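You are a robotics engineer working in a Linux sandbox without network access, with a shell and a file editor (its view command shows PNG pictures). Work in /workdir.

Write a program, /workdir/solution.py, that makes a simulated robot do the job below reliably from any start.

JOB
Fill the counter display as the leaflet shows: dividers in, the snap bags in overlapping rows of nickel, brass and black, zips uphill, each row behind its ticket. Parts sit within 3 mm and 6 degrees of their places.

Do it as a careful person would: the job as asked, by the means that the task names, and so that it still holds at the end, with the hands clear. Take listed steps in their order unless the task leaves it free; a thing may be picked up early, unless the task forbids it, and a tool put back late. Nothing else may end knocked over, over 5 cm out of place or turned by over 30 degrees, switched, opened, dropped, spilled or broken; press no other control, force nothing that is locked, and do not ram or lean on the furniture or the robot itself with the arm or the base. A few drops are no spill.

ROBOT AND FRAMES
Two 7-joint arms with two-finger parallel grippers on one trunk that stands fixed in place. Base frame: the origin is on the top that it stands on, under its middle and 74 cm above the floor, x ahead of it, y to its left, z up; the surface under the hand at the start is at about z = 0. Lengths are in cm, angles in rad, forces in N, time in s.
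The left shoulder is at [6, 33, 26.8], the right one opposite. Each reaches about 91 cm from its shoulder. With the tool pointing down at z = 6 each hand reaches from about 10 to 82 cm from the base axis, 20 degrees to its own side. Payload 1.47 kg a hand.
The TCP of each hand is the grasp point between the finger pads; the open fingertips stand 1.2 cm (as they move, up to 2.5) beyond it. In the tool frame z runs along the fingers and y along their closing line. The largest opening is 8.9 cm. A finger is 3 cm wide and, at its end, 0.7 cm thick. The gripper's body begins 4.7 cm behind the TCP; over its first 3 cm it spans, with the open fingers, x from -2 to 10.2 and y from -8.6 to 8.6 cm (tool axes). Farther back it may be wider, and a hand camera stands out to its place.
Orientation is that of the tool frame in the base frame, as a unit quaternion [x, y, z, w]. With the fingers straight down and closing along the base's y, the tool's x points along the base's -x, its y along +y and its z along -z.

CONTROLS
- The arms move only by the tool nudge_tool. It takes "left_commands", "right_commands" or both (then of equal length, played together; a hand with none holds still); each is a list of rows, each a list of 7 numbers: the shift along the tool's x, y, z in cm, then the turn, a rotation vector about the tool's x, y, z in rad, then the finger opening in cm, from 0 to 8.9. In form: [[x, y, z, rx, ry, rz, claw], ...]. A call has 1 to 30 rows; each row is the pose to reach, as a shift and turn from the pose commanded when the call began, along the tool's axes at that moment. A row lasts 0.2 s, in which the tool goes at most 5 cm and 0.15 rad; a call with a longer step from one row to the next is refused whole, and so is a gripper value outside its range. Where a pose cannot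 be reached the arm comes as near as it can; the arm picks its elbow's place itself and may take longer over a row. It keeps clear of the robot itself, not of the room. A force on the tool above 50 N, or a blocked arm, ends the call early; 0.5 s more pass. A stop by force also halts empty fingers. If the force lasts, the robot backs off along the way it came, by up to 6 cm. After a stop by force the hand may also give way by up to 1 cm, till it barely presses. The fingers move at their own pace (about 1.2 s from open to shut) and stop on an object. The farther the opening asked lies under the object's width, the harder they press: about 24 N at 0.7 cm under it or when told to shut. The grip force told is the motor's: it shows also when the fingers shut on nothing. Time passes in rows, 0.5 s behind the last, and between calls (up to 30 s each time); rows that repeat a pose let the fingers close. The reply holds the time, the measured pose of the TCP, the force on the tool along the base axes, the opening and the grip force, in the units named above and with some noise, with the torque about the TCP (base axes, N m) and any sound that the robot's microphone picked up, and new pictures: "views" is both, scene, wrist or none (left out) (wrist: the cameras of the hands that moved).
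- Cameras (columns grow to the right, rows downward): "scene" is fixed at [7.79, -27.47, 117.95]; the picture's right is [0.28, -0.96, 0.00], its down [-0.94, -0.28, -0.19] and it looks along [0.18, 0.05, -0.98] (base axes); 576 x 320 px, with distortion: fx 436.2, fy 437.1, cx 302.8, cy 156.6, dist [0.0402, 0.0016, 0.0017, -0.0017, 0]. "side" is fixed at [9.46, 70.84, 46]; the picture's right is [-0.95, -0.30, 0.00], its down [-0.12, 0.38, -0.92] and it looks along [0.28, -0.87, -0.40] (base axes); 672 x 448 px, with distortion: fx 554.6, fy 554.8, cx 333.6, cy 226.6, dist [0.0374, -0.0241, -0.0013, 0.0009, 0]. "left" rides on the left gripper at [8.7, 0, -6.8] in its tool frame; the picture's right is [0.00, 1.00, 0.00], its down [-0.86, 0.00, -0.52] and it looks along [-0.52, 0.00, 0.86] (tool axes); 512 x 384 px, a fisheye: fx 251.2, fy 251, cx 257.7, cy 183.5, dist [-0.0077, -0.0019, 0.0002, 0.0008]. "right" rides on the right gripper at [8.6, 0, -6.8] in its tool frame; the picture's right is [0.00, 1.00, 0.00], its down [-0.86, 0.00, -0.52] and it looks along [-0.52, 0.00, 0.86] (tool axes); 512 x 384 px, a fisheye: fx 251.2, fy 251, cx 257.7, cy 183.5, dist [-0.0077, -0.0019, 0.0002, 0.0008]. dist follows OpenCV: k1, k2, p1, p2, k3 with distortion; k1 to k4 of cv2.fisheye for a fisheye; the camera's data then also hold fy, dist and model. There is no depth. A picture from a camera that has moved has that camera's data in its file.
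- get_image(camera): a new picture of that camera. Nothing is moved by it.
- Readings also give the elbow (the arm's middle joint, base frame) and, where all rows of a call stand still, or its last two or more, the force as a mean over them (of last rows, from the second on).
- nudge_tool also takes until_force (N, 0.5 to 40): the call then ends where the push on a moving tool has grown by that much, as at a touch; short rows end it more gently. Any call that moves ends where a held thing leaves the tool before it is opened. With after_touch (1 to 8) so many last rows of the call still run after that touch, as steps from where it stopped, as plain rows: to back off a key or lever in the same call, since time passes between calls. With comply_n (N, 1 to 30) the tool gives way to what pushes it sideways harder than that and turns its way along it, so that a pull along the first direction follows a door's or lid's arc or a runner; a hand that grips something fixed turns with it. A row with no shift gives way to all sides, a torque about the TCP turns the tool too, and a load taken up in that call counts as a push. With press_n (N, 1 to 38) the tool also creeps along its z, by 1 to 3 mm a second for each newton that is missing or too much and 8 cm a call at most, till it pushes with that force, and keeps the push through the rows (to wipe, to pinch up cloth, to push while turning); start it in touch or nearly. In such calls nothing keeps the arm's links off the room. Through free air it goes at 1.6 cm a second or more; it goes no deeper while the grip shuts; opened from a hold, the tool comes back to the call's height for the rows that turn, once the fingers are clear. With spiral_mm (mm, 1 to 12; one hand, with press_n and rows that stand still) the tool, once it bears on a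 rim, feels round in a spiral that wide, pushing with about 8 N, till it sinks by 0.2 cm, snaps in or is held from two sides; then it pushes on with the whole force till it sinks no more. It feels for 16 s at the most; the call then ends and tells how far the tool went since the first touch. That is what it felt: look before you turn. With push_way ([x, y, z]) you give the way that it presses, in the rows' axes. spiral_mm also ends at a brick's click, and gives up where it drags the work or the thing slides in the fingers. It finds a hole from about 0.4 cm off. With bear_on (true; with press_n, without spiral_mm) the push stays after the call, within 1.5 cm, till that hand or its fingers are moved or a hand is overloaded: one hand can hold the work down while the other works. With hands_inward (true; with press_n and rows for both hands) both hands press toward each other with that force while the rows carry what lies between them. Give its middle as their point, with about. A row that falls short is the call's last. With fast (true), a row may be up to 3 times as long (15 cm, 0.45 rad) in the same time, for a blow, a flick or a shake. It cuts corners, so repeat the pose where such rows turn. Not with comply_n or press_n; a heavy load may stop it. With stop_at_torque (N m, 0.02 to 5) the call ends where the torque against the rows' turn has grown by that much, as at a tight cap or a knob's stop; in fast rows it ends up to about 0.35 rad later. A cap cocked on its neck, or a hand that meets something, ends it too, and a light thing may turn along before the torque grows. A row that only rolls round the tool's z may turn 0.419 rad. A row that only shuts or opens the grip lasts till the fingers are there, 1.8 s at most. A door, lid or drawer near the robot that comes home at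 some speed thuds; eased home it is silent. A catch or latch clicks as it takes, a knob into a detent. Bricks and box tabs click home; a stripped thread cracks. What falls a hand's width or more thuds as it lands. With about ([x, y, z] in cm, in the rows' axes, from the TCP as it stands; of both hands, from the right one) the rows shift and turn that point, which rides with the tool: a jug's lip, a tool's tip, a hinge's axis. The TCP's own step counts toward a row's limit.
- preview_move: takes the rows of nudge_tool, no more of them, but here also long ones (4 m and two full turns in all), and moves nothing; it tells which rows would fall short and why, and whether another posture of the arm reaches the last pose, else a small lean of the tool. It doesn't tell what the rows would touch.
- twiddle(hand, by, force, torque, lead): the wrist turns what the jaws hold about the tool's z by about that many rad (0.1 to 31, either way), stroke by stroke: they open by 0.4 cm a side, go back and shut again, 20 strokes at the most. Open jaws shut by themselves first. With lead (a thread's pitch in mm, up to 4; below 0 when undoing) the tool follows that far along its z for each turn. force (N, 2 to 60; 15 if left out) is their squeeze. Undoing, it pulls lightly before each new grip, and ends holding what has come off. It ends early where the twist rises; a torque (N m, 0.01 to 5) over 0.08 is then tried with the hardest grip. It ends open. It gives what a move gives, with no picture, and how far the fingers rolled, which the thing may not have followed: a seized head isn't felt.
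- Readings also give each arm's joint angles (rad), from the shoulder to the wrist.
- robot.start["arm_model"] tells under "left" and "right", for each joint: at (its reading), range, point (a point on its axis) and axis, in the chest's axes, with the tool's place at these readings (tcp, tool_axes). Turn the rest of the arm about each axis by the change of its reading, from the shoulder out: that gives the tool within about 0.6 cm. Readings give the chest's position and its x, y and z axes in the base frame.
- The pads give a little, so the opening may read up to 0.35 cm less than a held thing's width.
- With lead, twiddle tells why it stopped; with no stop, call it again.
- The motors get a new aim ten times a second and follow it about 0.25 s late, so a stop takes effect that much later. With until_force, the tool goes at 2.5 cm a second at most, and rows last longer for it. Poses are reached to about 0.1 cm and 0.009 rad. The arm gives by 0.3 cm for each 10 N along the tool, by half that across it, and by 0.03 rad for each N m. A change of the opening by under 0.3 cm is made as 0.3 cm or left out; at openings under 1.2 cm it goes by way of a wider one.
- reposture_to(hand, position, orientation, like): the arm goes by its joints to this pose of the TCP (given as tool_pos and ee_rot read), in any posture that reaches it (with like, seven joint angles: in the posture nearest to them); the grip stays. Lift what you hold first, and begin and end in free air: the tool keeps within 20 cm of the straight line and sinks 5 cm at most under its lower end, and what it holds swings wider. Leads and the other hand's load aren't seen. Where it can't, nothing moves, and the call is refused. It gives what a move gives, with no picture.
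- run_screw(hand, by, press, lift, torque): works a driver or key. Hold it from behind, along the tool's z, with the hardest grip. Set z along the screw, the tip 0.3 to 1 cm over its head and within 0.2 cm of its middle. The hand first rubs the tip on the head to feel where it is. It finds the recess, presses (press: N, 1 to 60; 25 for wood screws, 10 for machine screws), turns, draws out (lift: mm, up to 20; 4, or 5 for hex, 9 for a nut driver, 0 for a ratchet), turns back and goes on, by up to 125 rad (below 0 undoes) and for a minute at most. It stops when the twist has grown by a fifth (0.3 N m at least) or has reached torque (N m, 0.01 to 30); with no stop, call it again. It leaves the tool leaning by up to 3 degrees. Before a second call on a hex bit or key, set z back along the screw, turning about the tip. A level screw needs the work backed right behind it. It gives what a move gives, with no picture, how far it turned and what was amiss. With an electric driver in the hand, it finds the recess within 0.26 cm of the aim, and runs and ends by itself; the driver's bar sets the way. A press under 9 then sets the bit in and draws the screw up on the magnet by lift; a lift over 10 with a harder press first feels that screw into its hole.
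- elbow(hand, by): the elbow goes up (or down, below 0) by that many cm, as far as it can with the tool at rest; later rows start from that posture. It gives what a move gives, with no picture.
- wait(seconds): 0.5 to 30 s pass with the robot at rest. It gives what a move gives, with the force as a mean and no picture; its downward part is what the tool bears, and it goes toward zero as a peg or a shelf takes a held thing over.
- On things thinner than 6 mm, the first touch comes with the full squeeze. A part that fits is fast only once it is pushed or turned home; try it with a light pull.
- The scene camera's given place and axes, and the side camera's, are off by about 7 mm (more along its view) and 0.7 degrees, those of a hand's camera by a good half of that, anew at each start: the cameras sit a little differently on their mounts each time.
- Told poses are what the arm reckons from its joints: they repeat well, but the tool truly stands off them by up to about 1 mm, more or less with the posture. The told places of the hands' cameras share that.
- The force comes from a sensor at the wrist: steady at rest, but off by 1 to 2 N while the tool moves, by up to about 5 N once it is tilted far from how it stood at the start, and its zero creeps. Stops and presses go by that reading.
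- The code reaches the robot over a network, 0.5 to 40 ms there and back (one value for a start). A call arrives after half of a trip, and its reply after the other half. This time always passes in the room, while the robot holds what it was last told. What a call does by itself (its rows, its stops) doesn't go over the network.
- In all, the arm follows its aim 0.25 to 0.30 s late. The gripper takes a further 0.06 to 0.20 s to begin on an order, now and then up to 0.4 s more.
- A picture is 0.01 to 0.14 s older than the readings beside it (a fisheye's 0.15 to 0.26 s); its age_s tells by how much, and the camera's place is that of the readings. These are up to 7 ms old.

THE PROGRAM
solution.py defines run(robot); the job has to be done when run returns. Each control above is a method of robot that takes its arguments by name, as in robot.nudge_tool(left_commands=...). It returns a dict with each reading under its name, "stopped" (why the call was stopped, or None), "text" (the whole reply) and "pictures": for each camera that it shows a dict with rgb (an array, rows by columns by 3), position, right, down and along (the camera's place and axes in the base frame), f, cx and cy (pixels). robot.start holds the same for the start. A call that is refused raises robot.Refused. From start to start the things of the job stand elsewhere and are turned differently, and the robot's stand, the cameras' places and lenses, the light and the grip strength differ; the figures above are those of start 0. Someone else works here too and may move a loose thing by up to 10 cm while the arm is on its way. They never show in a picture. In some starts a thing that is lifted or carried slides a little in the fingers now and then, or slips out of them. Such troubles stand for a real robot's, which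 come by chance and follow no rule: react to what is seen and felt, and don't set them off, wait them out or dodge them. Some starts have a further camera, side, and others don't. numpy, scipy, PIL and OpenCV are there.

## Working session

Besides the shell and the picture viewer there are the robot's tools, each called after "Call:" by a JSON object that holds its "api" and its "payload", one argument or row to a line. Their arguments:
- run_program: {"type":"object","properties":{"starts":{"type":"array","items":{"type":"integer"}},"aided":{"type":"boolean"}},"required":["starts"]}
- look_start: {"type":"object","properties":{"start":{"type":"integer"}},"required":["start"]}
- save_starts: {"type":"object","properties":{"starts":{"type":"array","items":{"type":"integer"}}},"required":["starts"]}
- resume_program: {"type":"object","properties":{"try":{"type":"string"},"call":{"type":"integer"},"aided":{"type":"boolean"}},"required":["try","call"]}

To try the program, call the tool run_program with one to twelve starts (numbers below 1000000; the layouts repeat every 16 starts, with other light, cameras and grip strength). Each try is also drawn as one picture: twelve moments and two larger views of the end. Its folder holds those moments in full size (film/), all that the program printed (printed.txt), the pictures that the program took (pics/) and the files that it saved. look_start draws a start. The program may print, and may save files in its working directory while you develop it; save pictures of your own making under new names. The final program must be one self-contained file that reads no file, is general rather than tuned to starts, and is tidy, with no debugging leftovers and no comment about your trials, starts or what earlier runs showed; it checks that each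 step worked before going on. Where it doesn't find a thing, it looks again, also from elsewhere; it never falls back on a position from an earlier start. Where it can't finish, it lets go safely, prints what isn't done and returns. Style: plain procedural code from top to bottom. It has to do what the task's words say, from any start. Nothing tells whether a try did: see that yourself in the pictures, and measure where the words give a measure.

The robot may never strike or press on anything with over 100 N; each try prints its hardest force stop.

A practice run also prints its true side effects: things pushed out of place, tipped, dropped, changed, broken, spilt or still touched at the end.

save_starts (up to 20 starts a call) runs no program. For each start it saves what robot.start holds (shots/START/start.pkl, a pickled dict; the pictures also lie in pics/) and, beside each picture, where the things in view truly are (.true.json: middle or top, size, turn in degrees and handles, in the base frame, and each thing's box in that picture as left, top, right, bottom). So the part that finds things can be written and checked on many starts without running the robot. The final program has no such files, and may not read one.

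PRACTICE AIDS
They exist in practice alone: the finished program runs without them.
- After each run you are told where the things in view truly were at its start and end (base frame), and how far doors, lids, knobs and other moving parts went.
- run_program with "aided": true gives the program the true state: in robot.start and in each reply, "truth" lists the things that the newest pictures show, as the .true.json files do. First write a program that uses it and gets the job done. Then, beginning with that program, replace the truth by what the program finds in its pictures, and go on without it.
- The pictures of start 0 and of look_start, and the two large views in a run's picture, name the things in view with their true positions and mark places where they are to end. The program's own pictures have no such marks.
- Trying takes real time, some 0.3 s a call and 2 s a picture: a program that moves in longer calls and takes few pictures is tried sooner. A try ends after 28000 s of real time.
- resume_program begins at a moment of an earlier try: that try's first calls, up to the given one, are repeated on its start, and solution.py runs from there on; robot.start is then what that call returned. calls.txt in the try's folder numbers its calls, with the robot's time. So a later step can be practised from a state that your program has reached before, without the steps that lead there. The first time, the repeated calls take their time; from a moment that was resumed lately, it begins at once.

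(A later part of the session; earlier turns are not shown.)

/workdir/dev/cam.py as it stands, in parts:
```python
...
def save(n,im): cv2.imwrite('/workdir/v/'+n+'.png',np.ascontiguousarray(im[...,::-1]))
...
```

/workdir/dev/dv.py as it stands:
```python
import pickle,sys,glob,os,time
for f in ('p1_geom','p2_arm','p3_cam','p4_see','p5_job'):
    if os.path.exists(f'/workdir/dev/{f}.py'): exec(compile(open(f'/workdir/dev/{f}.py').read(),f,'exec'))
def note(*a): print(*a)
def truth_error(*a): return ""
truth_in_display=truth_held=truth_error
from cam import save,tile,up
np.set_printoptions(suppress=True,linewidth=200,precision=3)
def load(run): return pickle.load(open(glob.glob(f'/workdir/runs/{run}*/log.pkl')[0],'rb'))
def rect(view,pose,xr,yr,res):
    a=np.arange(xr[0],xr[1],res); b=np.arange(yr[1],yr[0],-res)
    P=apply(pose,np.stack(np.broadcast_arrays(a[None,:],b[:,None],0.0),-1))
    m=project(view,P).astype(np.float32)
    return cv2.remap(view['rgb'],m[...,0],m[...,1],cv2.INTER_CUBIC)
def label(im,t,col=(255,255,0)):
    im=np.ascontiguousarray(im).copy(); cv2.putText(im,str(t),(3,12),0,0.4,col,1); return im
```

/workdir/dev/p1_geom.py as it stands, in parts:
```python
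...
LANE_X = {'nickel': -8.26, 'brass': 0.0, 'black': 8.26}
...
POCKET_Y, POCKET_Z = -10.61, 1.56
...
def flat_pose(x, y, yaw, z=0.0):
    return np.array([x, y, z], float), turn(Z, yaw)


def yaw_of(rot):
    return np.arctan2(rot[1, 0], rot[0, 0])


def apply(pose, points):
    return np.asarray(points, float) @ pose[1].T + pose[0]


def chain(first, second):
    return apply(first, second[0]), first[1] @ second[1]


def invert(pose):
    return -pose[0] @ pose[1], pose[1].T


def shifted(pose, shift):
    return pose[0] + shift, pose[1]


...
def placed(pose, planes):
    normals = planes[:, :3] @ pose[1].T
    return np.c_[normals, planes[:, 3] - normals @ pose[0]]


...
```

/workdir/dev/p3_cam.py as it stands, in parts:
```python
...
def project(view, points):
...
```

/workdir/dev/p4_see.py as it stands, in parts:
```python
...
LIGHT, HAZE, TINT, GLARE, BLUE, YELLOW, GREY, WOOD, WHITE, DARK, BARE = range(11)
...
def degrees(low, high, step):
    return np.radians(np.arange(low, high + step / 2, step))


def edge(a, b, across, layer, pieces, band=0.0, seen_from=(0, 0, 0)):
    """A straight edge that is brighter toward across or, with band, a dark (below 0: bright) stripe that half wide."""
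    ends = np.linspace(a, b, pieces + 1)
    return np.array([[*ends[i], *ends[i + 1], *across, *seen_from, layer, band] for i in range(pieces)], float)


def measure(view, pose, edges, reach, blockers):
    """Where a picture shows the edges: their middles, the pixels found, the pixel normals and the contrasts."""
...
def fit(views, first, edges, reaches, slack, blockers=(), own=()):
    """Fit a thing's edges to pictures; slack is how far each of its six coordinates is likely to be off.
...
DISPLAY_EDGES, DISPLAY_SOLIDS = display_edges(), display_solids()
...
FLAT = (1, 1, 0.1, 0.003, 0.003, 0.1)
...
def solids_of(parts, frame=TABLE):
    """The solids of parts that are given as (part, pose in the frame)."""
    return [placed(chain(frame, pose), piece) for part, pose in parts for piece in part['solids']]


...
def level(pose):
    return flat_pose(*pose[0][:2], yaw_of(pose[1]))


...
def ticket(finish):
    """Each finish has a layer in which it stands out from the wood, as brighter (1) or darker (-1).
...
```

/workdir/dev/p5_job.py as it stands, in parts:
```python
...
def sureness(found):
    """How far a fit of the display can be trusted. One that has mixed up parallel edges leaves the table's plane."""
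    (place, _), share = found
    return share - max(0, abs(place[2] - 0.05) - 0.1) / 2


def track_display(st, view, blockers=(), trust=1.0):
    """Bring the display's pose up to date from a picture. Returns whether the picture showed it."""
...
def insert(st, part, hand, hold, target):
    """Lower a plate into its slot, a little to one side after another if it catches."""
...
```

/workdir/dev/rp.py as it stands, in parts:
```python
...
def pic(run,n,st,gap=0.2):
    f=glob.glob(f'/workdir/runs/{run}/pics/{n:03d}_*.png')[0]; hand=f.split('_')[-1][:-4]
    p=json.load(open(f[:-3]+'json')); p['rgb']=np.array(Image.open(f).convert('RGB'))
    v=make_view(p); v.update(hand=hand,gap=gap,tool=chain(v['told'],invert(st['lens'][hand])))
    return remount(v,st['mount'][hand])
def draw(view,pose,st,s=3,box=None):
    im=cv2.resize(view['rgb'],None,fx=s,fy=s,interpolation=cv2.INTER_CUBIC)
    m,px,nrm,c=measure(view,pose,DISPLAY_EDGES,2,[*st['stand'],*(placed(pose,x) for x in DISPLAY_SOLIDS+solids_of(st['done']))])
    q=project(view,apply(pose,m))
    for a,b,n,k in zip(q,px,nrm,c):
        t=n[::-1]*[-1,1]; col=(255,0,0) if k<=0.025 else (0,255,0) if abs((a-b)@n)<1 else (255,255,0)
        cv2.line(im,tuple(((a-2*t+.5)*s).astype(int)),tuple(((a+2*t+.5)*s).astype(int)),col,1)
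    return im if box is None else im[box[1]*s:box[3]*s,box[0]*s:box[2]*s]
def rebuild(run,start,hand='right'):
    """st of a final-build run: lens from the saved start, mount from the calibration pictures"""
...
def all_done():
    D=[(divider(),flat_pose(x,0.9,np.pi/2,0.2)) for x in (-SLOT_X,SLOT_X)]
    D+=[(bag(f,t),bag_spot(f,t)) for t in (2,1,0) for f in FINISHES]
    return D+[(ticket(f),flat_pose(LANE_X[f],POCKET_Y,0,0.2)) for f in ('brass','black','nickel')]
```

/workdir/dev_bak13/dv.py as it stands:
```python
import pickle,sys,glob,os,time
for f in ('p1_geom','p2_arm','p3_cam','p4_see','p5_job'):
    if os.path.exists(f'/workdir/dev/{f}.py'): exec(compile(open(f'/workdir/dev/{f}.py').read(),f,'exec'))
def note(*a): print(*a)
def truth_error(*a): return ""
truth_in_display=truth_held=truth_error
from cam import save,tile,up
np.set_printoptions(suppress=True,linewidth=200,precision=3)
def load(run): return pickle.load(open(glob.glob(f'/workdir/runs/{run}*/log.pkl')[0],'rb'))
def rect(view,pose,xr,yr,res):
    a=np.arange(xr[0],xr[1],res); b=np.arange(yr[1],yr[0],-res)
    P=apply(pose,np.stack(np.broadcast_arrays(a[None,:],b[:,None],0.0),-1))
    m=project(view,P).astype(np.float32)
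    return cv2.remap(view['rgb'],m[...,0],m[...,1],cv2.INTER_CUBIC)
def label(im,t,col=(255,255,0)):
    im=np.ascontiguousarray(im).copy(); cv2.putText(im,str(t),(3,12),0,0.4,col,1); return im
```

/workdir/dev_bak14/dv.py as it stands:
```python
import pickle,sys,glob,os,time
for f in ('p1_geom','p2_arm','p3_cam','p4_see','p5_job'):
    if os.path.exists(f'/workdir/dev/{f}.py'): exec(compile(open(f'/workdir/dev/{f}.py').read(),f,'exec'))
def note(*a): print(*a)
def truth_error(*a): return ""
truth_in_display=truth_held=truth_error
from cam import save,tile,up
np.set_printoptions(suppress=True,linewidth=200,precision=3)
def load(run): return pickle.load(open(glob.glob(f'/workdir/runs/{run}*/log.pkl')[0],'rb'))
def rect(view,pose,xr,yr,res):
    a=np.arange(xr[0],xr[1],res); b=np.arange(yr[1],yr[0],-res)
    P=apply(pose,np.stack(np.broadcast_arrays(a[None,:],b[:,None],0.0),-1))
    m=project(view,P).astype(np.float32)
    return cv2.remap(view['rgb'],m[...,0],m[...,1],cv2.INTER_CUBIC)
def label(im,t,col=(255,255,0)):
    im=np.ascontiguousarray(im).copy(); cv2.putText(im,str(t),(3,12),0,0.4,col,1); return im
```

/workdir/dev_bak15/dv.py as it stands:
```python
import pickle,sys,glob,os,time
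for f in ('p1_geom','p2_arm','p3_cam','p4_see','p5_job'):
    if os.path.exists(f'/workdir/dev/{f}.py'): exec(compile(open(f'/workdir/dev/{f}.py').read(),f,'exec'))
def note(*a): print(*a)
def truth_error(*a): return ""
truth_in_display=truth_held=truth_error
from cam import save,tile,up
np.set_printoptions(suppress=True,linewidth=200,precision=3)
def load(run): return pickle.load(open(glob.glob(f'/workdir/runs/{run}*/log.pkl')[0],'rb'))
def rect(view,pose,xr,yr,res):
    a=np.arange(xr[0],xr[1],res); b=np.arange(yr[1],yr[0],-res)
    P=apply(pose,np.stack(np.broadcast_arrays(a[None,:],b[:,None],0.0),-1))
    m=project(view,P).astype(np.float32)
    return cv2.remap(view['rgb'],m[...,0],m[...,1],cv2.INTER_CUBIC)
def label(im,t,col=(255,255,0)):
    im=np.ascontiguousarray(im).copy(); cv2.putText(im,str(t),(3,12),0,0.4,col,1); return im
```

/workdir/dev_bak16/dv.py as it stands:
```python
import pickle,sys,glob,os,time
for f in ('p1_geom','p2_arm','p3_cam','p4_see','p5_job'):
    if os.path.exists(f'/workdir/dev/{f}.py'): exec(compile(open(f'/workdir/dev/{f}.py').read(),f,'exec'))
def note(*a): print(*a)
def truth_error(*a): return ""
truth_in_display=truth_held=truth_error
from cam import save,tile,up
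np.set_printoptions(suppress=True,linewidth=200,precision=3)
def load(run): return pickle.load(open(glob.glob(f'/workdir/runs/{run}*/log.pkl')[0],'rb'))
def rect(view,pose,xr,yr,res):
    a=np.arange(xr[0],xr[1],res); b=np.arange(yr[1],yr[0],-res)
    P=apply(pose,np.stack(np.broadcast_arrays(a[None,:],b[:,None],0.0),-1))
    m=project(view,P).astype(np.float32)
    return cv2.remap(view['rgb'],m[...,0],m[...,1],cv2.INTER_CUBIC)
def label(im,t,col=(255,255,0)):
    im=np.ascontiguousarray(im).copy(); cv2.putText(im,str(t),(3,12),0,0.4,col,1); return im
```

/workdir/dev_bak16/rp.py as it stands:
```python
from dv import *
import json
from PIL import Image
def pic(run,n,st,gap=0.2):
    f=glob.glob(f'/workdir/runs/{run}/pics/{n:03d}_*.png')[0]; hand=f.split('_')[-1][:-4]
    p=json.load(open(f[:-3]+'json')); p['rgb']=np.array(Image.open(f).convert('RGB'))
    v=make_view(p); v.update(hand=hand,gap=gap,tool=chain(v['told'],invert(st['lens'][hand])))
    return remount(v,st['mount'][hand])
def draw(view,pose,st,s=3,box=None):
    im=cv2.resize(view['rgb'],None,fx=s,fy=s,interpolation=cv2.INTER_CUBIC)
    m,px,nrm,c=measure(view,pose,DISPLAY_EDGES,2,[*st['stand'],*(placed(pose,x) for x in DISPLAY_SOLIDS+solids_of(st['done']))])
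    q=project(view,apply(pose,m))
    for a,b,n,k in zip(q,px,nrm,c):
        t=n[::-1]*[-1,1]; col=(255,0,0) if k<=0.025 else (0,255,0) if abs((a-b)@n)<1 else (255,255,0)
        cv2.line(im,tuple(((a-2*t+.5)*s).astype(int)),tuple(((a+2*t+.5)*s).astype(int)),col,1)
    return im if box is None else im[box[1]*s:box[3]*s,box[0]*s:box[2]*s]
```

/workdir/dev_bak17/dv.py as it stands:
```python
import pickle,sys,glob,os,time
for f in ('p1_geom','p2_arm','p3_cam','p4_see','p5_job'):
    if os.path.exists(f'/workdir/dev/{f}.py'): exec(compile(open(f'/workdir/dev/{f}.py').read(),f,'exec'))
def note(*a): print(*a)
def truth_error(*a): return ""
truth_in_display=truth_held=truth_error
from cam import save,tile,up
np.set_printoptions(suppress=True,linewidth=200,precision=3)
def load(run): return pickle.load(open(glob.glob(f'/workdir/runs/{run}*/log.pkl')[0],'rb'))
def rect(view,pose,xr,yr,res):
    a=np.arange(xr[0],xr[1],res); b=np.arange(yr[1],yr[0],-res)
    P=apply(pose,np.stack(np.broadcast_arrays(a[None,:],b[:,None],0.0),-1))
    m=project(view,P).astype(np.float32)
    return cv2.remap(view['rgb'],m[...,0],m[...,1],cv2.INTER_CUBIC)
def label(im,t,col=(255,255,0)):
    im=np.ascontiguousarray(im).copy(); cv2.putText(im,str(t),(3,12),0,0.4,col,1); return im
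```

View /workdir/runs/060_start232/film.png

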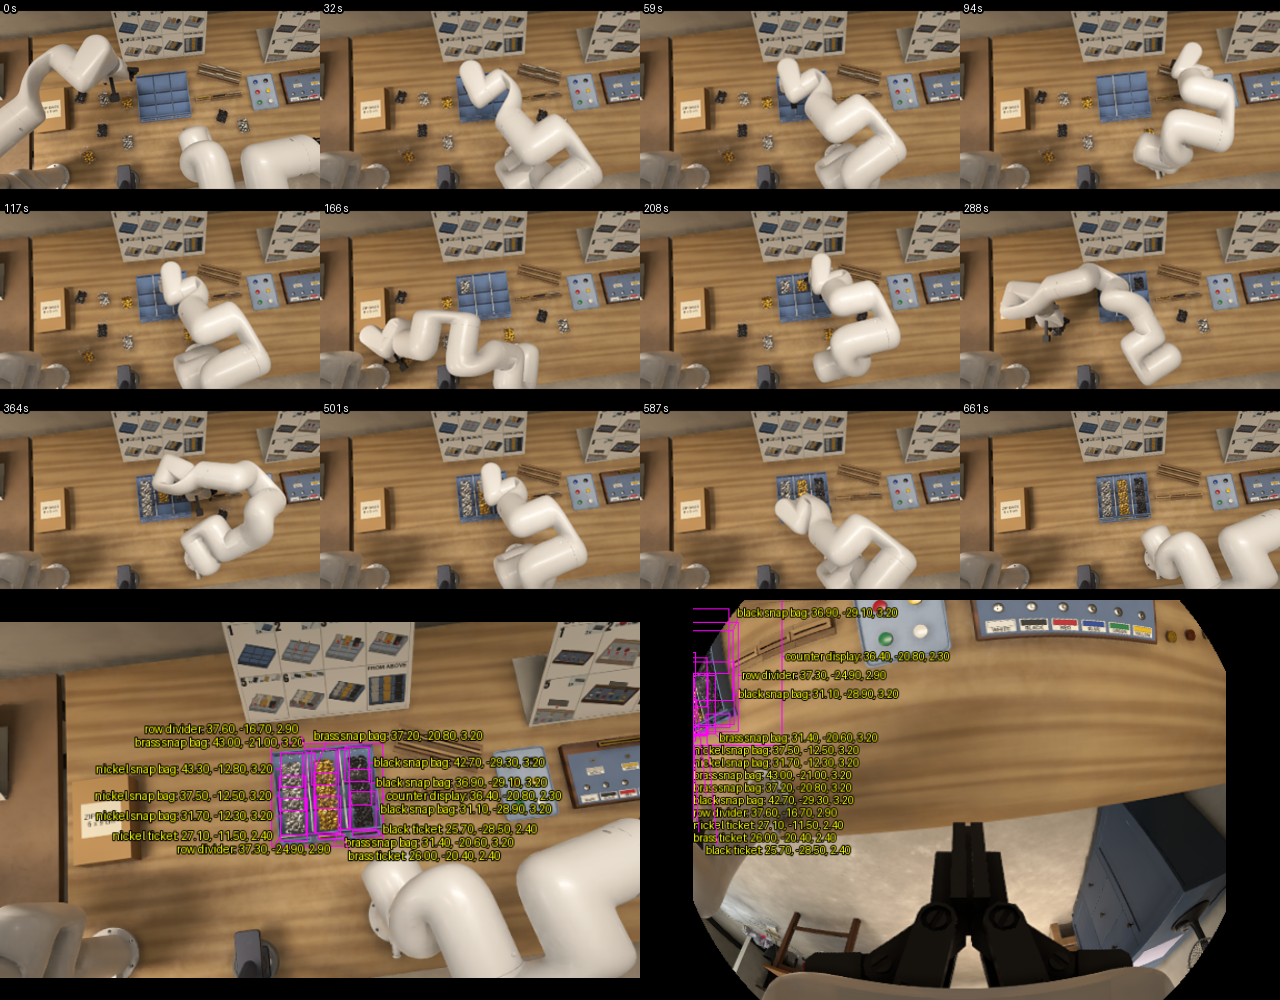

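```bash
cat > /tmp/r232b.py <<'E'
import sys; sys.path.insert(0,'/workdir/dev')
from rp import *
import dv
run='060_start232'
st,ns=rebuild(run,232); print(st['display'][0],np.degrees(yaw_of(st['display'][1])),st['mount']['right'])
print(ns[-16:])
D0=st['display']; ims=[]
T=flat_pose(36.4,-20.8,np.radians(-92))
for n,k,f in ((ns[-13],11,'brass'),(ns[-12],11,'brass'),(ns[-8],12,'black'),(ns[-7],12,'black'),(517,13,'nickel'),(520,13,'nickel'),(528,13,'nickel')):
    st['done']=all_done()[:k]; part=ticket(f)
    v=pic(run,n,st,0.2)
    hold=min((invert(g) for _,g in part['grips']),key=lambda h:abs(chain(v['tool'],h)[1][2,0]))
    B=solids_of([(part,hold)],v['tool']); D=st['display']
    print(n,'tool',apply(invert(D0),v['tool'][0]).round(2))
    last=level(D)
    for y,r in ((0,(3,2)),(0,(7,4,2)),(-.5,(7,4,2)),(.5,(7,4,2)),(-1,(7,4,2)),(1,(7,4,2))):
        p,s,c=fit([v],shifted(last,y*last[1][:,1]),DISPLAY_EDGES,r,FLAT,[*st['stand'],*B],DISPLAY_SOLIDS+solids_of(st['done']))
        q=chain(invert(D0),p)
        print('   ',y,r,q[0].round(2),np.degrees(yaw_of(q[1])).round(1),round(s,2),c,round(sureness((p,s)),2))
    ok=track_display(st,v,B); q=chain(invert(D0),st['display']); print('  ->',ok,q[0].round(2),np.degrees(yaw_of(q[1])).round(1), 'pocket',apply(st['display'],[LANE_X[f],POCKET_Y,0]).round(2))
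    if n>=517: ims.append(draw(v,st['display'],st,2,(200,60,512,340)))
Image.fromarray(np.hstack(ims)).save('/workdir/v/a.png')
E
cd /workdir; python /tmp/r232b.py; grep -n "def sureness" -A8 dev/p*.py
```

```text
[ 36.634 -20.826   0.   ] -91.21401141285591 [-0.228  0.203  0.573  0.001 -0.     0.001]
[410, 429, 434, 442, 445, 462, 465, 470, 479, 482, 500, 503, 508, 517, 520, 528]
442 tool [ -1.1  -12.1   12.57]
    0 (3, 2) [0.04 0.09 0.09] -0.3 0.97 31 0.97
    0 (7, 4, 2) [0.04 0.08 0.09] -0.4 0.97 31 0.97
    -0.5 (7, 4, 2) [0.04 0.09 0.09] -0.3 0.97 31 0.97
    0.5 (7, 4, 2) [0.04 0.09 0.08] -0.3 0.97 31 0.97
    -1 (7, 4, 2) [-0.68 -0.77  0.5 ] 0.1 0.85 23 0.68
    1 (7, 4, 2) [ 0.92  1.07 -0.41] -0.1 0.82 28 0.64
  display 0.97 2 [ 36.719 -20.871   0.087] -91.56
  -> True [0.04 0.09 0.09] -0.3 pocket [ 26.11 -20.58   0.08]
445 tool [ -1.15 -12.09   9.13]
    0 (3, 2) [-0.11  0.05  0.2 ] 0.6 0.94 15 0.91
    0 (7, 4, 2) [-0.12  0.05  0.19] 0.6 0.94 15 0.92
    -0.5 (7, 4, 2) [0.29 0.04 0.03] -1.2 0.41 7 0.41
    0.5 (7, 4, 2) [0.11 0.61 0.06] -0.3 0.38 6 0.38
    -1 (7, 4, 2) [ 0.6  -1.53 -0.19] -4.4 0.39 7 0.32
    1 (7, 4, 2) [ 0.54  1.08 -0.09] -0.0 0.62 13 0.6
  display 0.94 6 [ 36.685 -20.704   0.195] -90.62
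  -> True [-0.12  0.05  0.19] 0.6 pocket [ 26.08 -20.59   0.17]
479 tool [  5.82 -12.04  12.73]
    0 (3, 2) [-0.03  0.11  0.03] 0.0 1.0 31 1.0
    0 (7, 4, 2) [-0.03  0.11  0.03] 0.0 1.0 31 1.0
    -0.5 (7, 4, 2) [-0.03  0.11  0.03] 0.0 1.0 31 1.0
    0.5 (7, 4, 2) [ 0.05  1.01 -0.6 ] -0.0 0.97 33 0.7
    -1 (7, 4, 2) [-0.03  0.11  0.03] 0.0 1.0 31 1.0
    1 (7, 4, 2) [ 0.05  1.01 -0.6 ] -0.0 0.97 33 0.7
  display 1.00 2 [ 36.741 -20.802   0.029] -91.2
  -> True [-0.03  0.11  0.03] 0.0 pocket [ 25.96 -28.84   0.02]
482 tool [  5.91 -12.1    9.07]
    0 (3, 2) [-0.05  0.09  0.04] 0.0 1.0 19 1.0
    0 (7, 4, 2) [-0.05  0.09  0.05] -0.0 1.0 19 1.0
    -0.5 (7, 4, 2) [-0.05  0.09  0.05] -0.0 1.0 19 1.0
    0.5 (7, 4, 2) [ 0.03  1.05 -0.51] -0.1 0.91 20 0.68
    -1 (7, 4, 2) [-0.13 -0.83  0.6 ] -0.1 0.89 17 0.67
    1 (7, 4, 2) [ 0.03  1.05 -0.51] -0.1 0.91 20 0.68
  display 1.00 2 [ 36.721 -20.775   0.045] -91.21
  -> True [-0.05  0.09  0.04] 0.0 pocket [ 25.94 -28.81   0.04]
517 tool [ -8.18 -12.08  12.19]
    0 (3, 2) [-0.06 -0.19  0.1 ] -0.7 1.0 28 1.0
    0 (7, 4, 2) [-0.05 -0.19  0.1 ] -0.7 1.0 28 1.0
    -0.5 (7, 4, 2) [-0.06 -0.19  0.1 ] -0.7 1.0 28 1.0
    0.5 (7, 4, 2) [ 2.17  0.6  -0.28] -1.7 0.89 25 0.78
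    -1 (7, 4, 2) [-0.05 -1.01  0.56] -0.5 0.92 22 0.71
    1 (7, 4, 2) [ 2.03  0.53 -0.19] -2.0 0.85 22 0.78
  display 1.00 2 [ 36.447 -20.764   0.099] -91.94
  -> True [-0.06 -0.19  0.1 ] -0.7 pocket [ 26.12 -12.15   0.11]
520 tool [ -8.33 -12.31   8.86]
    0 (3, 2) [ 0.03 -0.18  0.08] -1.0 0.79 11 0.79
    0 (7, 4, 2) [ 0.02 -0.17  0.08] -0.9 0.79 11 0.79
    -0.5 (7, 4, 2) [-0.02 -0.09  0.04] -0.7 0.71 10 0.71
    0.5 (7, 4, 2) [ 1.07  0.69 -0.24] -1.6 0.71 10 0.62
    -1 (7, 4, 2) [ 0.   -0.1   0.04] -0.9 0.71 10 0.71
    1 (7, 4, 2) [-1.22  0.79 -0.26] -1.3 0.71 12 0.6
  display 0.71 6 [ 37.454 -19.625  -0.26 ] -92.51
  -> True [-1.22  0.79 -0.26] -1.3 pocket [ 27.22 -10.91  -0.23]
528 tool [ -9.46 -11.16   8.42]
    0 (3, 2) [-1.19  0.61 -0.27] -1.6 0.94 16 0.83
    0 (7, 4, 2) [-1.16  0.58 -0.26] -1.7 0.94 17 0.84
    -0.5 (7, 4, 2) [-1.17  0.59 -0.26] -1.7 0.94 17 0.84
    0.5 (7, 4, 2) [-1.14  0.72  0.09] -7.6 0.36 5 0.36
    -1 (7, 4, 2) [-1.04  0.06 -0.03] -1.2 0.93 14 0.93
    1 (7, 4, 2) [-5.03  0.28 -0.07] -2.1 0.54 7 0.53
  display 0.93 6 [ 36.716 -19.793  -0.033] -92.39
  -> True [-1.04  0.06 -0.03] -1.2 pocket [ 26.46 -11.1   -0.03]
dev/p5_job.py:172:def sureness(found):
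dev/p5_job.py-173-    """How far a fit of the display can be trusted. One that has mixed up parallel edges leaves the table's plane."""
dev/p5_job.py-174-    (place, _), share = found
dev/p5_job.py-175-    return share - max(0, abs(place[2] - 0.05) - 0.1) / 2
dev/p5_job.py-176-
dev/p5_job.py-177-
dev/p5_job.py-178-def track_display(st, view, blockers=(), trust=1.0):
dev/p5_job.py-179-    """Bring the display's pose up to date from a picture. Returns whether the picture showed it."""
dev/p5_job.py-180-    last = level(st['display'])
```

View /workdir/v/a.png

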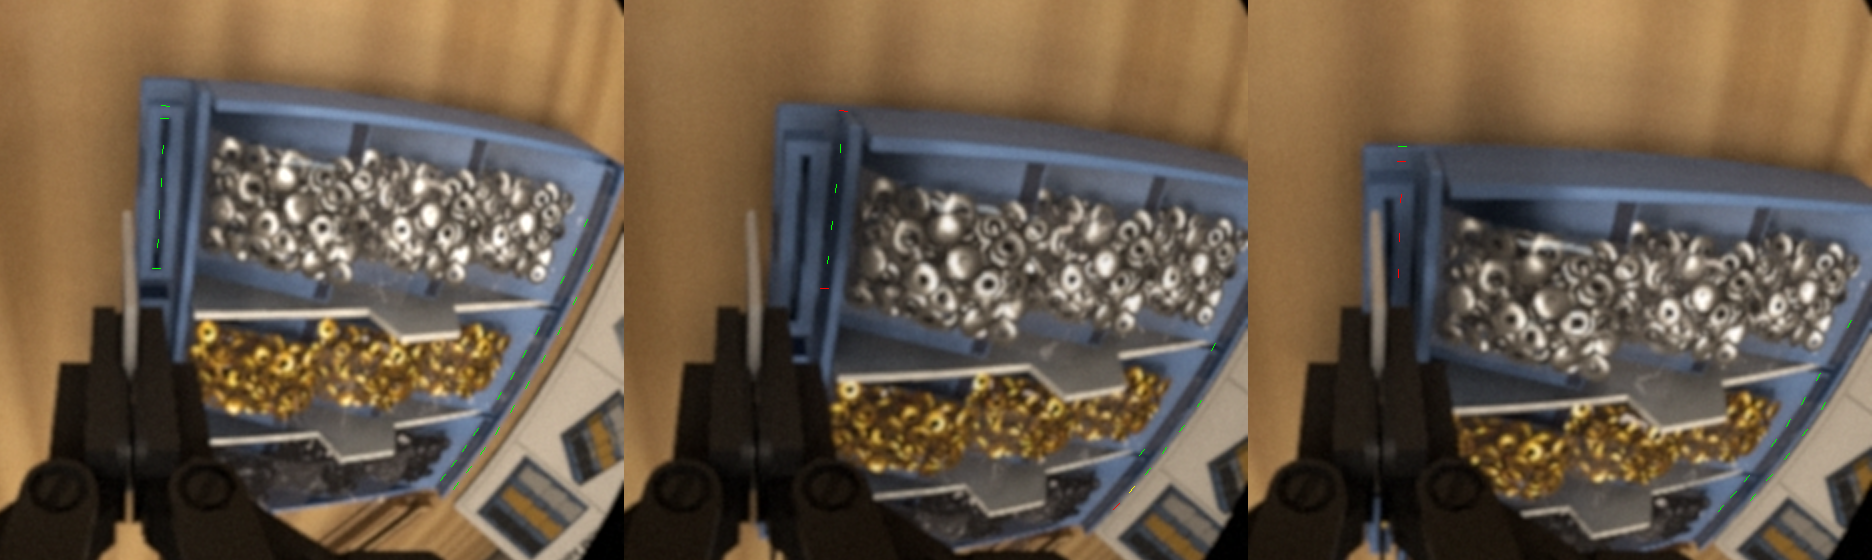

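```bash
cd /workdir; cat dev/mkset.py; cat dev/evt.py; grep -n "^DISPLAY_EDGES" -B22 -A22 dev/p4_see.py; sed -n '/^def fill/,$p' dev/p5_job.py | tail -95; nproc
```

```text
from dv import *
S=[]
for f in sorted(glob.glob('/workdir/runs/04[3-57]_start*/log.pkl')+glob.glob('/workdir/runs/052_start*/log.pkl')):
    L=pickle.load(open(f,'rb')); st=pickle.load(open(f.replace('log.pkl','st.pkl'),'rb'))
    if len(st['done'])<14: continue
    for i,e in enumerate(L):
        if i<len(L)-22 or e['display'] is None: continue
        D=L[i+1]['display'] if i+1<len(L) else st['display']; v=e['view']; p=apply(invert(D),v['tool'][0])
        if abs(p[0])<12.5 and -13<p[1]<-9.8 and p[2]<16 and v['gap']<0.3:
            k=11 if abs(p[0])<4 else 12 if p[0]>0 else 13
            v={a:b for a,b in v.items() if a not in('layers','open')}
            S.append(dict(run=f.split('/')[-2],i=i,view=v,D=level(D),done=st['done'][:k],stand=st['stand'],held=v['gap']>0.12,p=p,spot=st['done'][k][1],truth=e['truth'],part=st['done'][k][0]))
pickle.dump(S,open('/tmp/tset.pkl','wb')); print(len(S),sum(s['held'] for s in S))
from dv import *
import dv; dv.note=lambda *a:0
S=pickle.load(open('/tmp/tset.pkl','rb'))[::int(sys.argv[1])]
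exec(open(sys.argv[2]).read(),vars(dv)) if len(sys.argv)>2 else 0
R=[];t0=time.time()
for s in S:
    v=s['view']; row=[]
    for dx,dy in ((0,0),(0.3,0.45),(-0.3,0.85),(0.2,-0.6)):
        st={'display':chain(s['D'],(np.array([dx,dy,0]),np.eye(3))),'done':s['done'],'stand':s['stand']}
        hold=min((invert(g) for _,g in s['part']['grips']),key=lambda h:abs(chain(v['tool'],h)[1][2,0]))
        ok=dv.track_display(st,v,solids_of([(s['part'],hold)],v['tool']) if s['held'] else ())
        d=apply(invert(s['D']),apply(st['display'],s['spot'][0]))-s['spot'][0]
        row.append([*d,ok])
    R.append(row); v.pop('layers'); v.pop('open')
R=np.array(R); held=np.array([s['held'] for s in S]); print('time per',(time.time()-t0)/len(S)/4)
for name,m in (('held',held),('after',~held)):
    print(name,m.sum())
    for j in range(4):
        r=R[m,j]; bad=(np.abs(r[:,:2]).max(1)>0.35); ok=r[:,3]>0
        g=r[~bad&ok]; print('  prior',j,'wrong&accepted',(bad&ok).sum(),'rejected',(~ok).sum(),'mean',g[:,:3].mean(0),'sd',g[:,:3].std(0))
pickle.dump(R,open('/tmp/R.pkl','wb'))
217-            z = ramp_z(tier, y)
218-            rows.append(edge([x - 3.3, y, z], [x + 3.3, y, z], [0, -0.93, -0.37], LIGHT, 4))
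219-        mouth = np.array([x, POCKET_Y, POCKET_Z])
220-        rows.append(edge(mouth - 2.6 * X, mouth + 2.6 * X, Y, LIGHT, 4, 0.24))
221-        rows.append(edge(mouth + [-3.2, -0.68, 0], mouth + [3.2, -0.68, 0], Y, HAZE, 4, 0, 5 * Y))
222-        for end in (-X, X):
223-            rows.append(edge(mouth + 3.11 * end - 0.12 * Y, mouth + 3.11 * end + 0.12 * Y, end, LIGHT, 1))
224-            rows.append(edge(mouth + 3.57 * end - 0.5 * Y, mouth + 3.57 * end + 0.5 * Y, -end, LIGHT, 1, 0, end / 3))
225-    rows.append(edge([-12, 11.38, 4.51], [12, 11.38, 4.51], -Y, HAZE, 12, 0, -Y))
226-    rows.append(edge([-12, -11.35, 0], [12, -11.35, 0], Z, HAZE, 12, 0, -Y))
227-    return np.vstack(rows)
228-
229-
230-def display_solids():
231-    boxes = [((-12.45, 12.45), (-11.3, 11.3), (0, 0.35)), ((-12.45, 12.45), (11.1, 11.3), (0, 4.45)),
232-             ((-12.45, 12.45), (-9.5, -9.3), (0, 2.6)), ((-12.45, -12.25), (-9.5, 11.3), (0, 3.25)),
233-             ((12.25, 12.45), (-9.5, 11.3), (0, 3.25))]
234-    ramps = [[[x, y, z] for x in (-12.2, 12.2) for y in RAMP_Y[k:k + 2] for z in (0, ramp_z(k, y) - 0.05)]
235-             for k in range(3)]
236-    return [solid(corners(*box)) for box in boxes] + [solid(np.array(points)) for points in ramps]
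237-
238-
239:DISPLAY_EDGES, DISPLAY_SOLIDS = display_edges(), display_solids()
240-DISPLAY_PATTERN = pattern((outline(11.7, 10.4, 3.0, 2.0), BLUE, 1), (outline(13.6, 12.4, 3.0, 2.0), BLUE, -1))
241-LEAFLET = solid(np.array([[x, y, z] for x in (-22.5, 22.5) for y, z in ((-10.7, 0), (4.5, 27.5), (10, 0))]))
242-LEAFLET_PATTERN = pattern(
243-    (corners(np.linspace(-20, 20, 15), (-8.8,), (0.5,)), WOOD, -0.4),
244-    (np.array([[x, -9.4 + 0.553 * z, z] for x in (-20, -10, 0, 10, 20) for z in (4, 9, 16, 24)]), WOOD, -0.6),
245-    (corners(np.linspace(-20, 20, 15), (-10.8,), (0.5,)), WOOD, 0.6),
246-    (np.array([[x, -9.4 + 0.553 * z, z] for x in (-22.2, 22.2) for z in (0.5, 4, 9)]), WOOD, 0.4))
247-FLAT = (1, 1, 0.1, 0.003, 0.003, 0.1)
248-FREE = (1, 1, 0.5, 0.02, 0.02, 0.1)
249-
250-
251-def solids_of(parts, frame=TABLE):
252-    """The solids of parts that are given as (part, pose in the frame)."""
253-    return [placed(chain(frame, pose), piece) for part, pose in parts for piece in part['solids']]
254-
255-
256-def fit_display(st, view, guess, reaches, slack=FLAT, blockers=()):
257-    """The display's pose and how well it agrees with the picture."""
258-    pose, share, count = fit([view], guess, DISPLAY_EDGES, reaches, slack, [*st['stand'], *blockers],
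259-                             DISPLAY_SOLIDS + solids_of(st['done']))
260-    return pose, share if count >= 12 else 0.0
261-
def fill(st, part):
    """Fetch a part and put it in its place."""
    targets = [(cost, chain(spot, (part['lead'] * Y, np.eye(3)))) for cost, spot in free_spots(st, part)]
    attempt = attempt_bag if part['kind'] == 'bag' else attempt_plate
    part['failures'], part['missed'], st['dropped'] = 0, False, None
    for guess in guesses(st, part, targets[0][1]):
        part['near'], limit = guess, min(part['failures'] + 10, MOST_FAILURES)
        while part['near'] and part['failures'] < limit:
            try:
                target = attempt(st, part, targets)
                if target:
                    st['done'].append((part, spot_of(part, target)))
                    return
            except Setback as reason:
                note('SETBACK', reason)  #dbg
                if 'slipped' in str(reason): after_slip(st, part)  #dbg
                put_back(st)
            part['failures'] += bool(part['near'])
        if part['failures'] == MOST_FAILURES:
            break
    raise Setback(f"no {part['name']} can be found and brought to its place")


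def check_dividers(st):
    """Feel whether the dividers are still home after the bags have gone in between them, and press them down if not."""
    for part, spot in [done for done in st['done'] if done[0]['kind'] == 'divider']:
        for force in (4, 12, 4, 20, 4):
            plan = choose(st, part, chain(st['display'], spot), [(0, spot)], st['calibrated'])
            if not plan:
                break
            hand, top = plan[0], touching(chain(chain(st['display'], spot), plan[1]), spot[0][2] + part['top'])
            if not travel(st, hand, shifted(top, 5 * Z), plan[2]):
                break
            high = press_top(st, part, hand, spot, force)
            rise(st, hand, top[0][2] + 5)
            if force == 4 and high < 0.25:
                break
        else:
            raise Setback("a divider stands too high and won't go down")


def begin(robot):
    start = robot.start
    st = {'robot': robot, 'now': start, 'arms': {h: read_arm(start, h) for h in HANDS}, 'hands': HANDS,
          'gap': dict.fromkeys(HANDS, 8.9), 'mount': {h: np.zeros(6) for h in HANDS}, 'calibrated': [],
          'working': None, 'load': None, 'surveyed': False, 'display': None, 'dropped': None,
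          'dice': np.random.default_rng(0),
          'tall': [], 'partner': [], 'refused': [], 'emptied': [], 'falls': [], 'done': []}
    st['aim'] = {h: pose_now(st, h) for h in HANDS}
    st['lens'] = {h: chain(invert(st['aim'][h]), make_view(start['pictures'][h])['told']) for h in HANDS}
    st['stand'] = stand_solids(st)
    return st


def withdraw(st):
    """Put down whatever is still held and take the hand away from the display."""
    try:
        put_back(st)
        if st['working'] and not park(st, st['working']):
            rise(st, st['working'], HIGH)
    except (Setback, st['robot'].Refused) as reason:
        print("The hand can't be taken away:", reason)


def run(robot):
    st = begin(robot)
    watch(st)  #dbg
    dividers = [divider(), divider()]
    bags = [bag(finish, tier) for tier in (2, 1, 0) for finish in FINISHES]
    tickets = [ticket(finish) for finish in ('brass', 'black', 'nickel')]
    try:
        survey(st)
        for part in dividers + bags:
            fill(st, part)
        check_dividers(st)
        for part in tickets:
            fill(st, part)
    except (Setback, robot.Refused) as reason:
        print('Not finished:', reason)
        print('Not in place:', ', '.join(part['name'] for part in (dividers + bags + tickets)[len(st['done']):]))
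    withdraw(st)
    finish_log(st)  #dbg
2
```

```bash
cd /workdir/dev; ls -la /tmp/tset.pkl; cat > evt2.py <<'E'
from dv import *
import dv; dv.note=lambda *a:0
S=[s for s in pickle.load(open('/tmp/tset.pkl','rb')) if s['held']]
k=int(sys.argv[1]); S=S[k::2]
R=[]
for s in S:
    v=s['view']; row=[]
    for dx,dy in ((0,0),(0.15,0.15),(0.3,0.45),(-0.5,0.85),(0.4,-0.6),(1.0,-0.3)):
        st={'display':chain(s['D'],(np.array([dx,dy,0]),np.eye(3))),'done':s['done'],'stand':s['stand']}
        hold=min((invert(g) for _,g in s['part']['grips']),key=lambda h:abs(chain(v['tool'],h)[1][2,0]))
        ok=dv.track_display(st,v,solids_of([(s['part'],hold)],v['tool']))
        d=apply(invert(s['D']),apply(st['display'],s['spot'][0]))-s['spot'][0]
        row.append([*d,ok,s['p'][2],len(s['done']),np.hypot(d[0]-dx,d[1]-dy)])
    R.append(row); v.pop('layers'); v.pop('open')
pickle.dump((np.array(R),[(s['run'],s['i']) for s in S]),open(f'/tmp/R{k}.pkl','wb'))
E
(timeout 500 python evt2.py 0 & timeout 500 python evt2.py 1; wait); python - <<'E'
import pickle,numpy as np
A=[pickle.load(open(f'/tmp/R{k}.pkl','rb')) for k in (0,1)]; R=np.concatenate([a[0] for a in A]); N=A[0][1]+A[1][1]
for name,m in (('high',R[:,0,4]>11),('low',R[:,0,4]<=11)):
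    print(name,m.sum())
    for j in range(6):
        r=R[m,j]; bad=np.abs(r[:,:2]).max(1)>0.35; ok=r[:,3]>0; g=r[ok&~bad]
        print('  prior',j,'wrong&accepted',(bad&ok).sum(),'of them confirming',(bad&ok&(r[:,6]<0.3)).sum(),'rejected',(~ok).sum(),'sd',g[:,:2].std(0).round(3),'mean',g[:,:2].mean(0).round(3),[ (N[i],R[i,j,[0,1,5]].round(1).tolist()) for i in np.flatnonzero(m)[bad&ok]][:5])
E
```

```text
-rw-r--r-- 1 agent agent 174539345 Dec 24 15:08 /tmp/tset.pkl
high 94
  prior 0 wrong&accepted 0 of them confirming 0 rejected 0 sd [0.003 0.003] mean [-0. -0.] []
  prior 1 wrong&accepted 0 of them confirming 0 rejected 0 sd [0.004 0.016] mean [-0.     0.002] []
  prior 2 wrong&accepted 0 of them confirming 0 rejected 0 sd [0.008 0.027] mean [0.    0.004] []
  prior 3 wrong&accepted 3 of them confirming 0 rejected 0 sd [0.004 0.017] mean [-0.001  0.   ] [(('043_start180', 73), [-0.7, -0.0, 13.0]), (('044_start189', 82), [-0.7, 0.0, 13.0]), (('052_start214', 78), [-0.9, 0.0, 13.0])]
  prior 4 wrong&accepted 2 of them confirming 0 rejected 0 sd [0.004 0.017] mean [0.    0.002] [(('043_start181', 64), [0.7, 0.0, 12.0]), (('044_start190', 65), [0.8, -0.0, 12.0])]
  prior 5 wrong&accepted 59 of them confirming 10 rejected 2 sd [0.007 0.015] mean [0.001 0.002] [(('043_start172', 63), [1.0, -0.0, 12.0]), (('043_start172', 69), [-0.3, 0.9, 13.0]), (('043_start174', 62), [0.9, 0.0, 12.0]), (('043_start174', 68), [0.8, -0.0, 13.0]), (('043_start175', 62), [1.2, 0.0, 12.0])]
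low 94
  prior 0 wrong&accepted 0 of them confirming 0 rejected 0 sd [0.005 0.033] mean [0.001 0.005] []
  prior 1 wrong&accepted 0 of them confirming 0 rejected 0 sd [0.005 0.016] mean [0.001 0.002] []
  prior 2 wrong&accepted 0 of them confirming 0 rejected 0 sd [0.012 0.058] mean [0.002 0.007] []
  prior 3 wrong&accepted 36 of them confirming 0 rejected 0 sd [0.042 0.045] mean [-0.006  0.002] [(('043_start172', 64), [-0.5, -0.0, 12.0]), (('043_start174', 63), [-0.5, -0.0, 12.0]), (('043_start174', 69), [-0.8, 0.0, 13.0]), (('043_start175', 63), [-0.5, -0.0, 12.0]), (('043_start180', 56), [-0.8, -0.0, 11.0])]
  prior 4 wrong&accepted 5 of them confirming 0 rejected 0 sd [0.013 0.054] mean [-0.001 -0.004] [(('043_start181', 65), [0.8, 0.0, 12.0]), (('043_start182', 75), [0.8, -0.0, 12.0]), (('044_start185', 65), [0.8, -0.0, 12.0]), (('044_start190', 72), [0.6, -0.0, 13.0]), (('052_start209', 87), [0.8, 0.0, 12.0])]
  prior 5 wrong&accepted 54 of them confirming 17 rejected 4 sd [0.02  0.035] mean [-0.002 -0.005] [(('043_start172', 58), [0.8, 0.1, 11.0]), (('043_start172', 64), [1.2, -0.0, 12.0]), (('043_start174', 63), [0.8, -0.0, 12.0]), (('043_start174', 69), [1.0, -0.0, 13.0]), (('043_start175', 63), [1.2, 0.0, 12.0])]
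```

```bash
cd /workdir/dev; sed -n 118,228p p4_see.py
```

```text
        new = match(views, template, *tries)
        better = new > scores
        shifts[better], rots[better], scores[better] = tries[0][better], tries[1][better], new[better]
    found = []
    for i in np.argsort(apart(shifts.T, place) / 50 - scores):
        if scores[i] > 0.3 and all(np.linalg.norm(shifts[i] - pose[0]) > 1.5 for pose in found):
            found.append((shifts[i], rots[i] @ turn(Y, np.pi * (rots[i][2, 2] < 0))))
    return found


def degrees(low, high, step):
    return np.radians(np.arange(low, high + step / 2, step))


def edge(a, b, across, layer, pieces, band=0.0, seen_from=(0, 0, 0)):
    """A straight edge that is brighter toward across or, with band, a dark (below 0: bright) stripe that half wide."""
    ends = np.linspace(a, b, pieces + 1)
    return np.array([[*ends[i], *ends[i + 1], *across, *seen_from, layer, band] for i in range(pieces)], float)


def measure(view, pose, edges, reach, blockers):
    """Where a picture shows the edges: their middles, the pixels found, the pixel normals and the contrasts."""
    middle, eye = (edges[:, :3] + edges[:, 3:6]) / 2, view['camera'][0]
    facing = (((apply(invert(pose), eye) - middle) * edges[:, 9:12]).sum(1) > 1.3) | ~edges[:, 9:12].any(1)
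    points = apply(pose, np.linspace(edges[:, :3], edges[:, 3:6], 7, axis=1))
    line = project(view, points)
    seen = (sample(open_pixels(view), line) > 0.99) & ~hidden(eye, points, blockers)
    along = line[:, -1] - line[:, 0]
    length = np.linalg.norm(along, axis=1)
    normal = along[:, ::-1] * [-1, 1] / (length[:, None] + 1e-9)
    scale = ((project(view, apply(pose, middle + 0.1 * edges[:, 6:9])) - line[:, 3]) * normal).sum(1) / 0.1
    use = facing & seen[:, 1:-1].all(1) & (length > 0.8) & (np.abs(scale) > 2.5)
    if not use.any():
        return np.zeros((0, 3)), np.zeros((0, 2)), np.zeros((0, 2)), np.zeros(0)
    line, normal = line[use], (normal * np.sign(scale)[:, None])[use]
    used, layer = np.unique(edges[use, 12].astype(int), return_inverse=True)
    band, index = edges[use, 13], np.arange(use.sum())
    half, steps = np.maximum(np.abs(scale[use] * band), 0.9), np.arange(-reach, reach + 0.01, 0.25)
    image = np.dstack(layers(view)[used])

    def rise_at(offset, sign):
        ends = []
        for side in (1, -1):
            spots = line[:, :, None] + (steps + offset[:, None] + side)[:, None, :, None] * normal[:, None, None]
            spots = spots.astype(np.float32).reshape(len(index), -1, 2)
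            values = cv2.remap(image, spots[..., 0], spots[..., 1], cv2.INTER_CUBIC, borderMode=cv2.BORDER_REPLICATE)
            ends.append(values.reshape(len(index), 7, len(steps), -1).mean(1))
        return sign[:, None] * (ends[0] - ends[1])[index, :, layer]

    stripe = (rise_at(half, np.sign(band)) + rise_at(-half, -np.sign(band))) / 2
    response = np.where(band[:, None] == 0, rise_at(0 * half, np.ones(len(index))), stripe)
    top = np.argmax(response, 1)
    k = np.clip(top, 1, len(steps) - 2)
    before, peak, after = (response[index, k + d] for d in (-1, 0, 1))
    offset = steps[k] + 0.25 * np.clip((before - after) / (2 * (before - 2 * peak + after) - 1e-9), -1, 1)
    return middle[use], line[:, 3] + offset[:, None] * normal, normal, np.where(top == k, peak, 0)


def fit(views, first, edges, reaches, slack, blockers=(), own=()):
    """Fit a thing's edges to pictures; slack is how far each of its six coordinates is likely to be off.

    Returns the pose, the share of the edges in sight that agree with it, and their number."""
    values, slack, pose = np.zeros(6), np.array(slack, float), first

    def misses(values):
        pose = chain(first, (values[:3], rotmat(values[3:])))
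        return pose, np.concatenate([((project(view, apply(pose, middle)) - pixel) * normal).sum(1)
                                     for view, (middle, pixel, normal, _) in zip(views, found)])

    def cost(values):
        miss = misses(values)[1][strong] / width
        return np.r_[np.sign(miss) * np.sqrt(np.log1p(miss ** 2)) * max(width / 0.3, 1), values / slack]

    for reach in reaches:
        found = [measure(view, pose, edges, reach, [*blockers, *(placed(pose, s) for s in own)]) for view in views]
        strong, width = np.concatenate([f[3] for f in found]) > 0.025, reach / 5
        if strong.sum() < 3:
            return pose, 0.0, 0
        values = least_squares(cost, values, x_scale=slack, max_nfev=10).x
        pose, miss = misses(values)
    agree = strong & (np.abs(miss) < 1)
    return pose, agree.mean(), int(agree.sum())


# ---------------------------------------------------------------- the display and the leaflets

def ramp_z(tier, y):
    return FLOOR_Z + (y - RAMP_Y[tier]) * np.tan(SLOPE)


def display_edges():
    rows = []
    for side in (-1, 1):
        x = side * SLOT_X
        for tier, (near, far, pieces) in enumerate([(-7, -3.9, 3), (-1.2, 1.9, 3), (4.6, 10.2, 5)]):
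            rows.append(edge([x, near, ramp_z(tier, near)], [x, far, ramp_z(tier, far)], X, LIGHT, pieces, 0.205))
        rows.append(edge([side * 12.56, -9, 3.32], [side * 12.56, 8, 3.32], -side * X, HAZE, 10, 0, -side * X))
    for x in LANE_X.values():
        for tier, y in enumerate(STRIP_Y):
            z = ramp_z(tier, y)
            rows.append(edge([x - 3.3, y, z], [x + 3.3, y, z], [0, -0.93, -0.37], LIGHT, 4))
        mouth = np.array([x, POCKET_Y, POCKET_Z])
        rows.append(edge(mouth - 2.6 * X, mouth + 2.6 * X, Y, LIGHT, 4, 0.24))
        rows.append(edge(mouth + [-3.2, -0.68, 0], mouth + [3.2, -0.68, 0], Y, HAZE, 4, 0, 5 * Y))
        for end in (-X, X):
            rows.append(edge(mouth + 3.11 * end - 0.12 * Y, mouth + 3.11 * end + 0.12 * Y, end, LIGHT, 1))
            rows.append(edge(mouth + 3.57 * end - 0.5 * Y, mouth + 3.57 * end + 0.5 * Y, -end, LIGHT, 1, 0, end / 3))
    rows.append(edge([-12, 11.38, 4.51], [12, 11.38, 4.51], -Y, HAZE, 12, 0, -Y))
    rows.append(edge([-12, -11.35, 0], [12, -11.35, 0], Z, HAZE, 12, 0, -Y))
    return np.vstack(rows)
```

```bash
cd /workdir/dev; cat > evt3.py <<'E'
from dv import *
import dv; dv.note=lambda *a:0
S=[s for s in pickle.load(open('/tmp/tset.pkl','rb')) if s['held']]
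E=np.vstack([edge([side*12.5,-11,0],[side*12.5,11,0],Z,HAZE,11,0,side*X) for side in (-1,1)])
out={}
for s in S:
    v=s['view']
    hold=min((invert(g) for _,g in s['part']['grips']),key=lambda h:abs(chain(v['tool'],h)[1][2,0]))
    B=solids_of([(s['part'],hold)],v['tool'])
    pose,share,c=fit([v],s['D'],DISPLAY_EDGES,(3,2),FLAT,[*s['stand'],*B],DISPLAY_SOLIDS+solids_of(s['done']))
    m,px,n,k=measure(v,pose,E,4,[*s['stand'],*B,*(placed(pose,x) for x in DISPLAY_SOLIDS+solids_of(s['done']))])
    if len(m):
        miss=((project(v,apply(pose,m))-px)*n).sum(1)
        out.setdefault((len(s['done']),s['p'][2]>11),[]).append((len(m),np.median(miss),miss.std(),np.median(k),c))
    else: out.setdefault((len(s['done']),s['p'][2]>11),[]).append((0,np.nan,np.nan,np.nan,c))
    v.pop('layers'); v.pop('open')
for k in sorted(out):
    a=np.array(out[k]); print(k,len(a),'with edges',(a[:,0]>0).sum(),'n',a[:,0].mean().round(1),'median miss mean/sd',np.nanmean(a[:,1]).round(2),np.nanstd(a[:,1]).round(2),'within sd',np.nanmean(a[:,2]).round(2),'contrast',np.nanmin(a[:,3]).round(2),np.nanmean(a[:,3]).round(2),'old count',a[:,4].min(),a[:,4].mean().round(1))
E
python evt3.py 2>&1 | grep -v Warn
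```

```text
  a=np.array(out[k]); print(k,len(a),'with edges',(a[:,0]>0).sum(),'n',a[:,0].mean().round(1),'median miss mean/sd',np.nanmean(a[:,1]).round(2),np.nanstd(a[:,1]).round(2),'within sd',np.nanmean(a[:,2]).round(2),'contrast',np.nanmin(a[:,3]).round(2),np.nanmean(a[:,3]).round(2),'old count',a[:,4].min(),a[:,4].mean().round(1))
  var = nanvar(a, axis=axis, dtype=dtype, out=out, ddof=ddof,
  a=np.array(out[k]); print(k,len(a),'with edges',(a[:,0]>0).sum(),'n',a[:,0].mean().round(1),'median miss mean/sd',np.nanmean(a[:,1]).round(2),np.nanstd(a[:,1]).round(2),'within sd',np.nanmean(a[:,2]).round(2),'contrast',np.nanmin(a[:,3]).round(2),np.nanmean(a[:,3]).round(2),'old count',a[:,4].min(),a[:,4].mean().round(1))
(11, np.False_) 30 with edges 0 n 0.0 median miss mean/sd nan nan within sd nan contrast nan nan old count 14.0 19.4
(11, np.True_) 30 with edges 0 n 0.0 median miss mean/sd nan nan within sd nan contrast nan nan old count 28.0 33.8
(12, np.False_) 32 with edges 17 n 5.7 median miss mean/sd 0.08 0.63 within sd 0.58 contrast 0.07 0.12 old count 14.0 20.0
(12, np.True_) 32 with edges 17 n 3.4 median miss mean/sd 0.68 0.69 within sd 0.44 contrast 0.06 0.11 old count 23.0 28.7
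(13, np.False_) 32 with edges 19 n 6.2 median miss mean/sd 0.48 0.77 within sd 0.39 contrast 0.07 0.21 old count 12.0 17.2
(13, np.True_) 32 with edges 19 n 4.5 median miss mean/sd 0.45 0.42 within sd 0.23 contrast 0.05 0.19 old count 21.0 26.9
```

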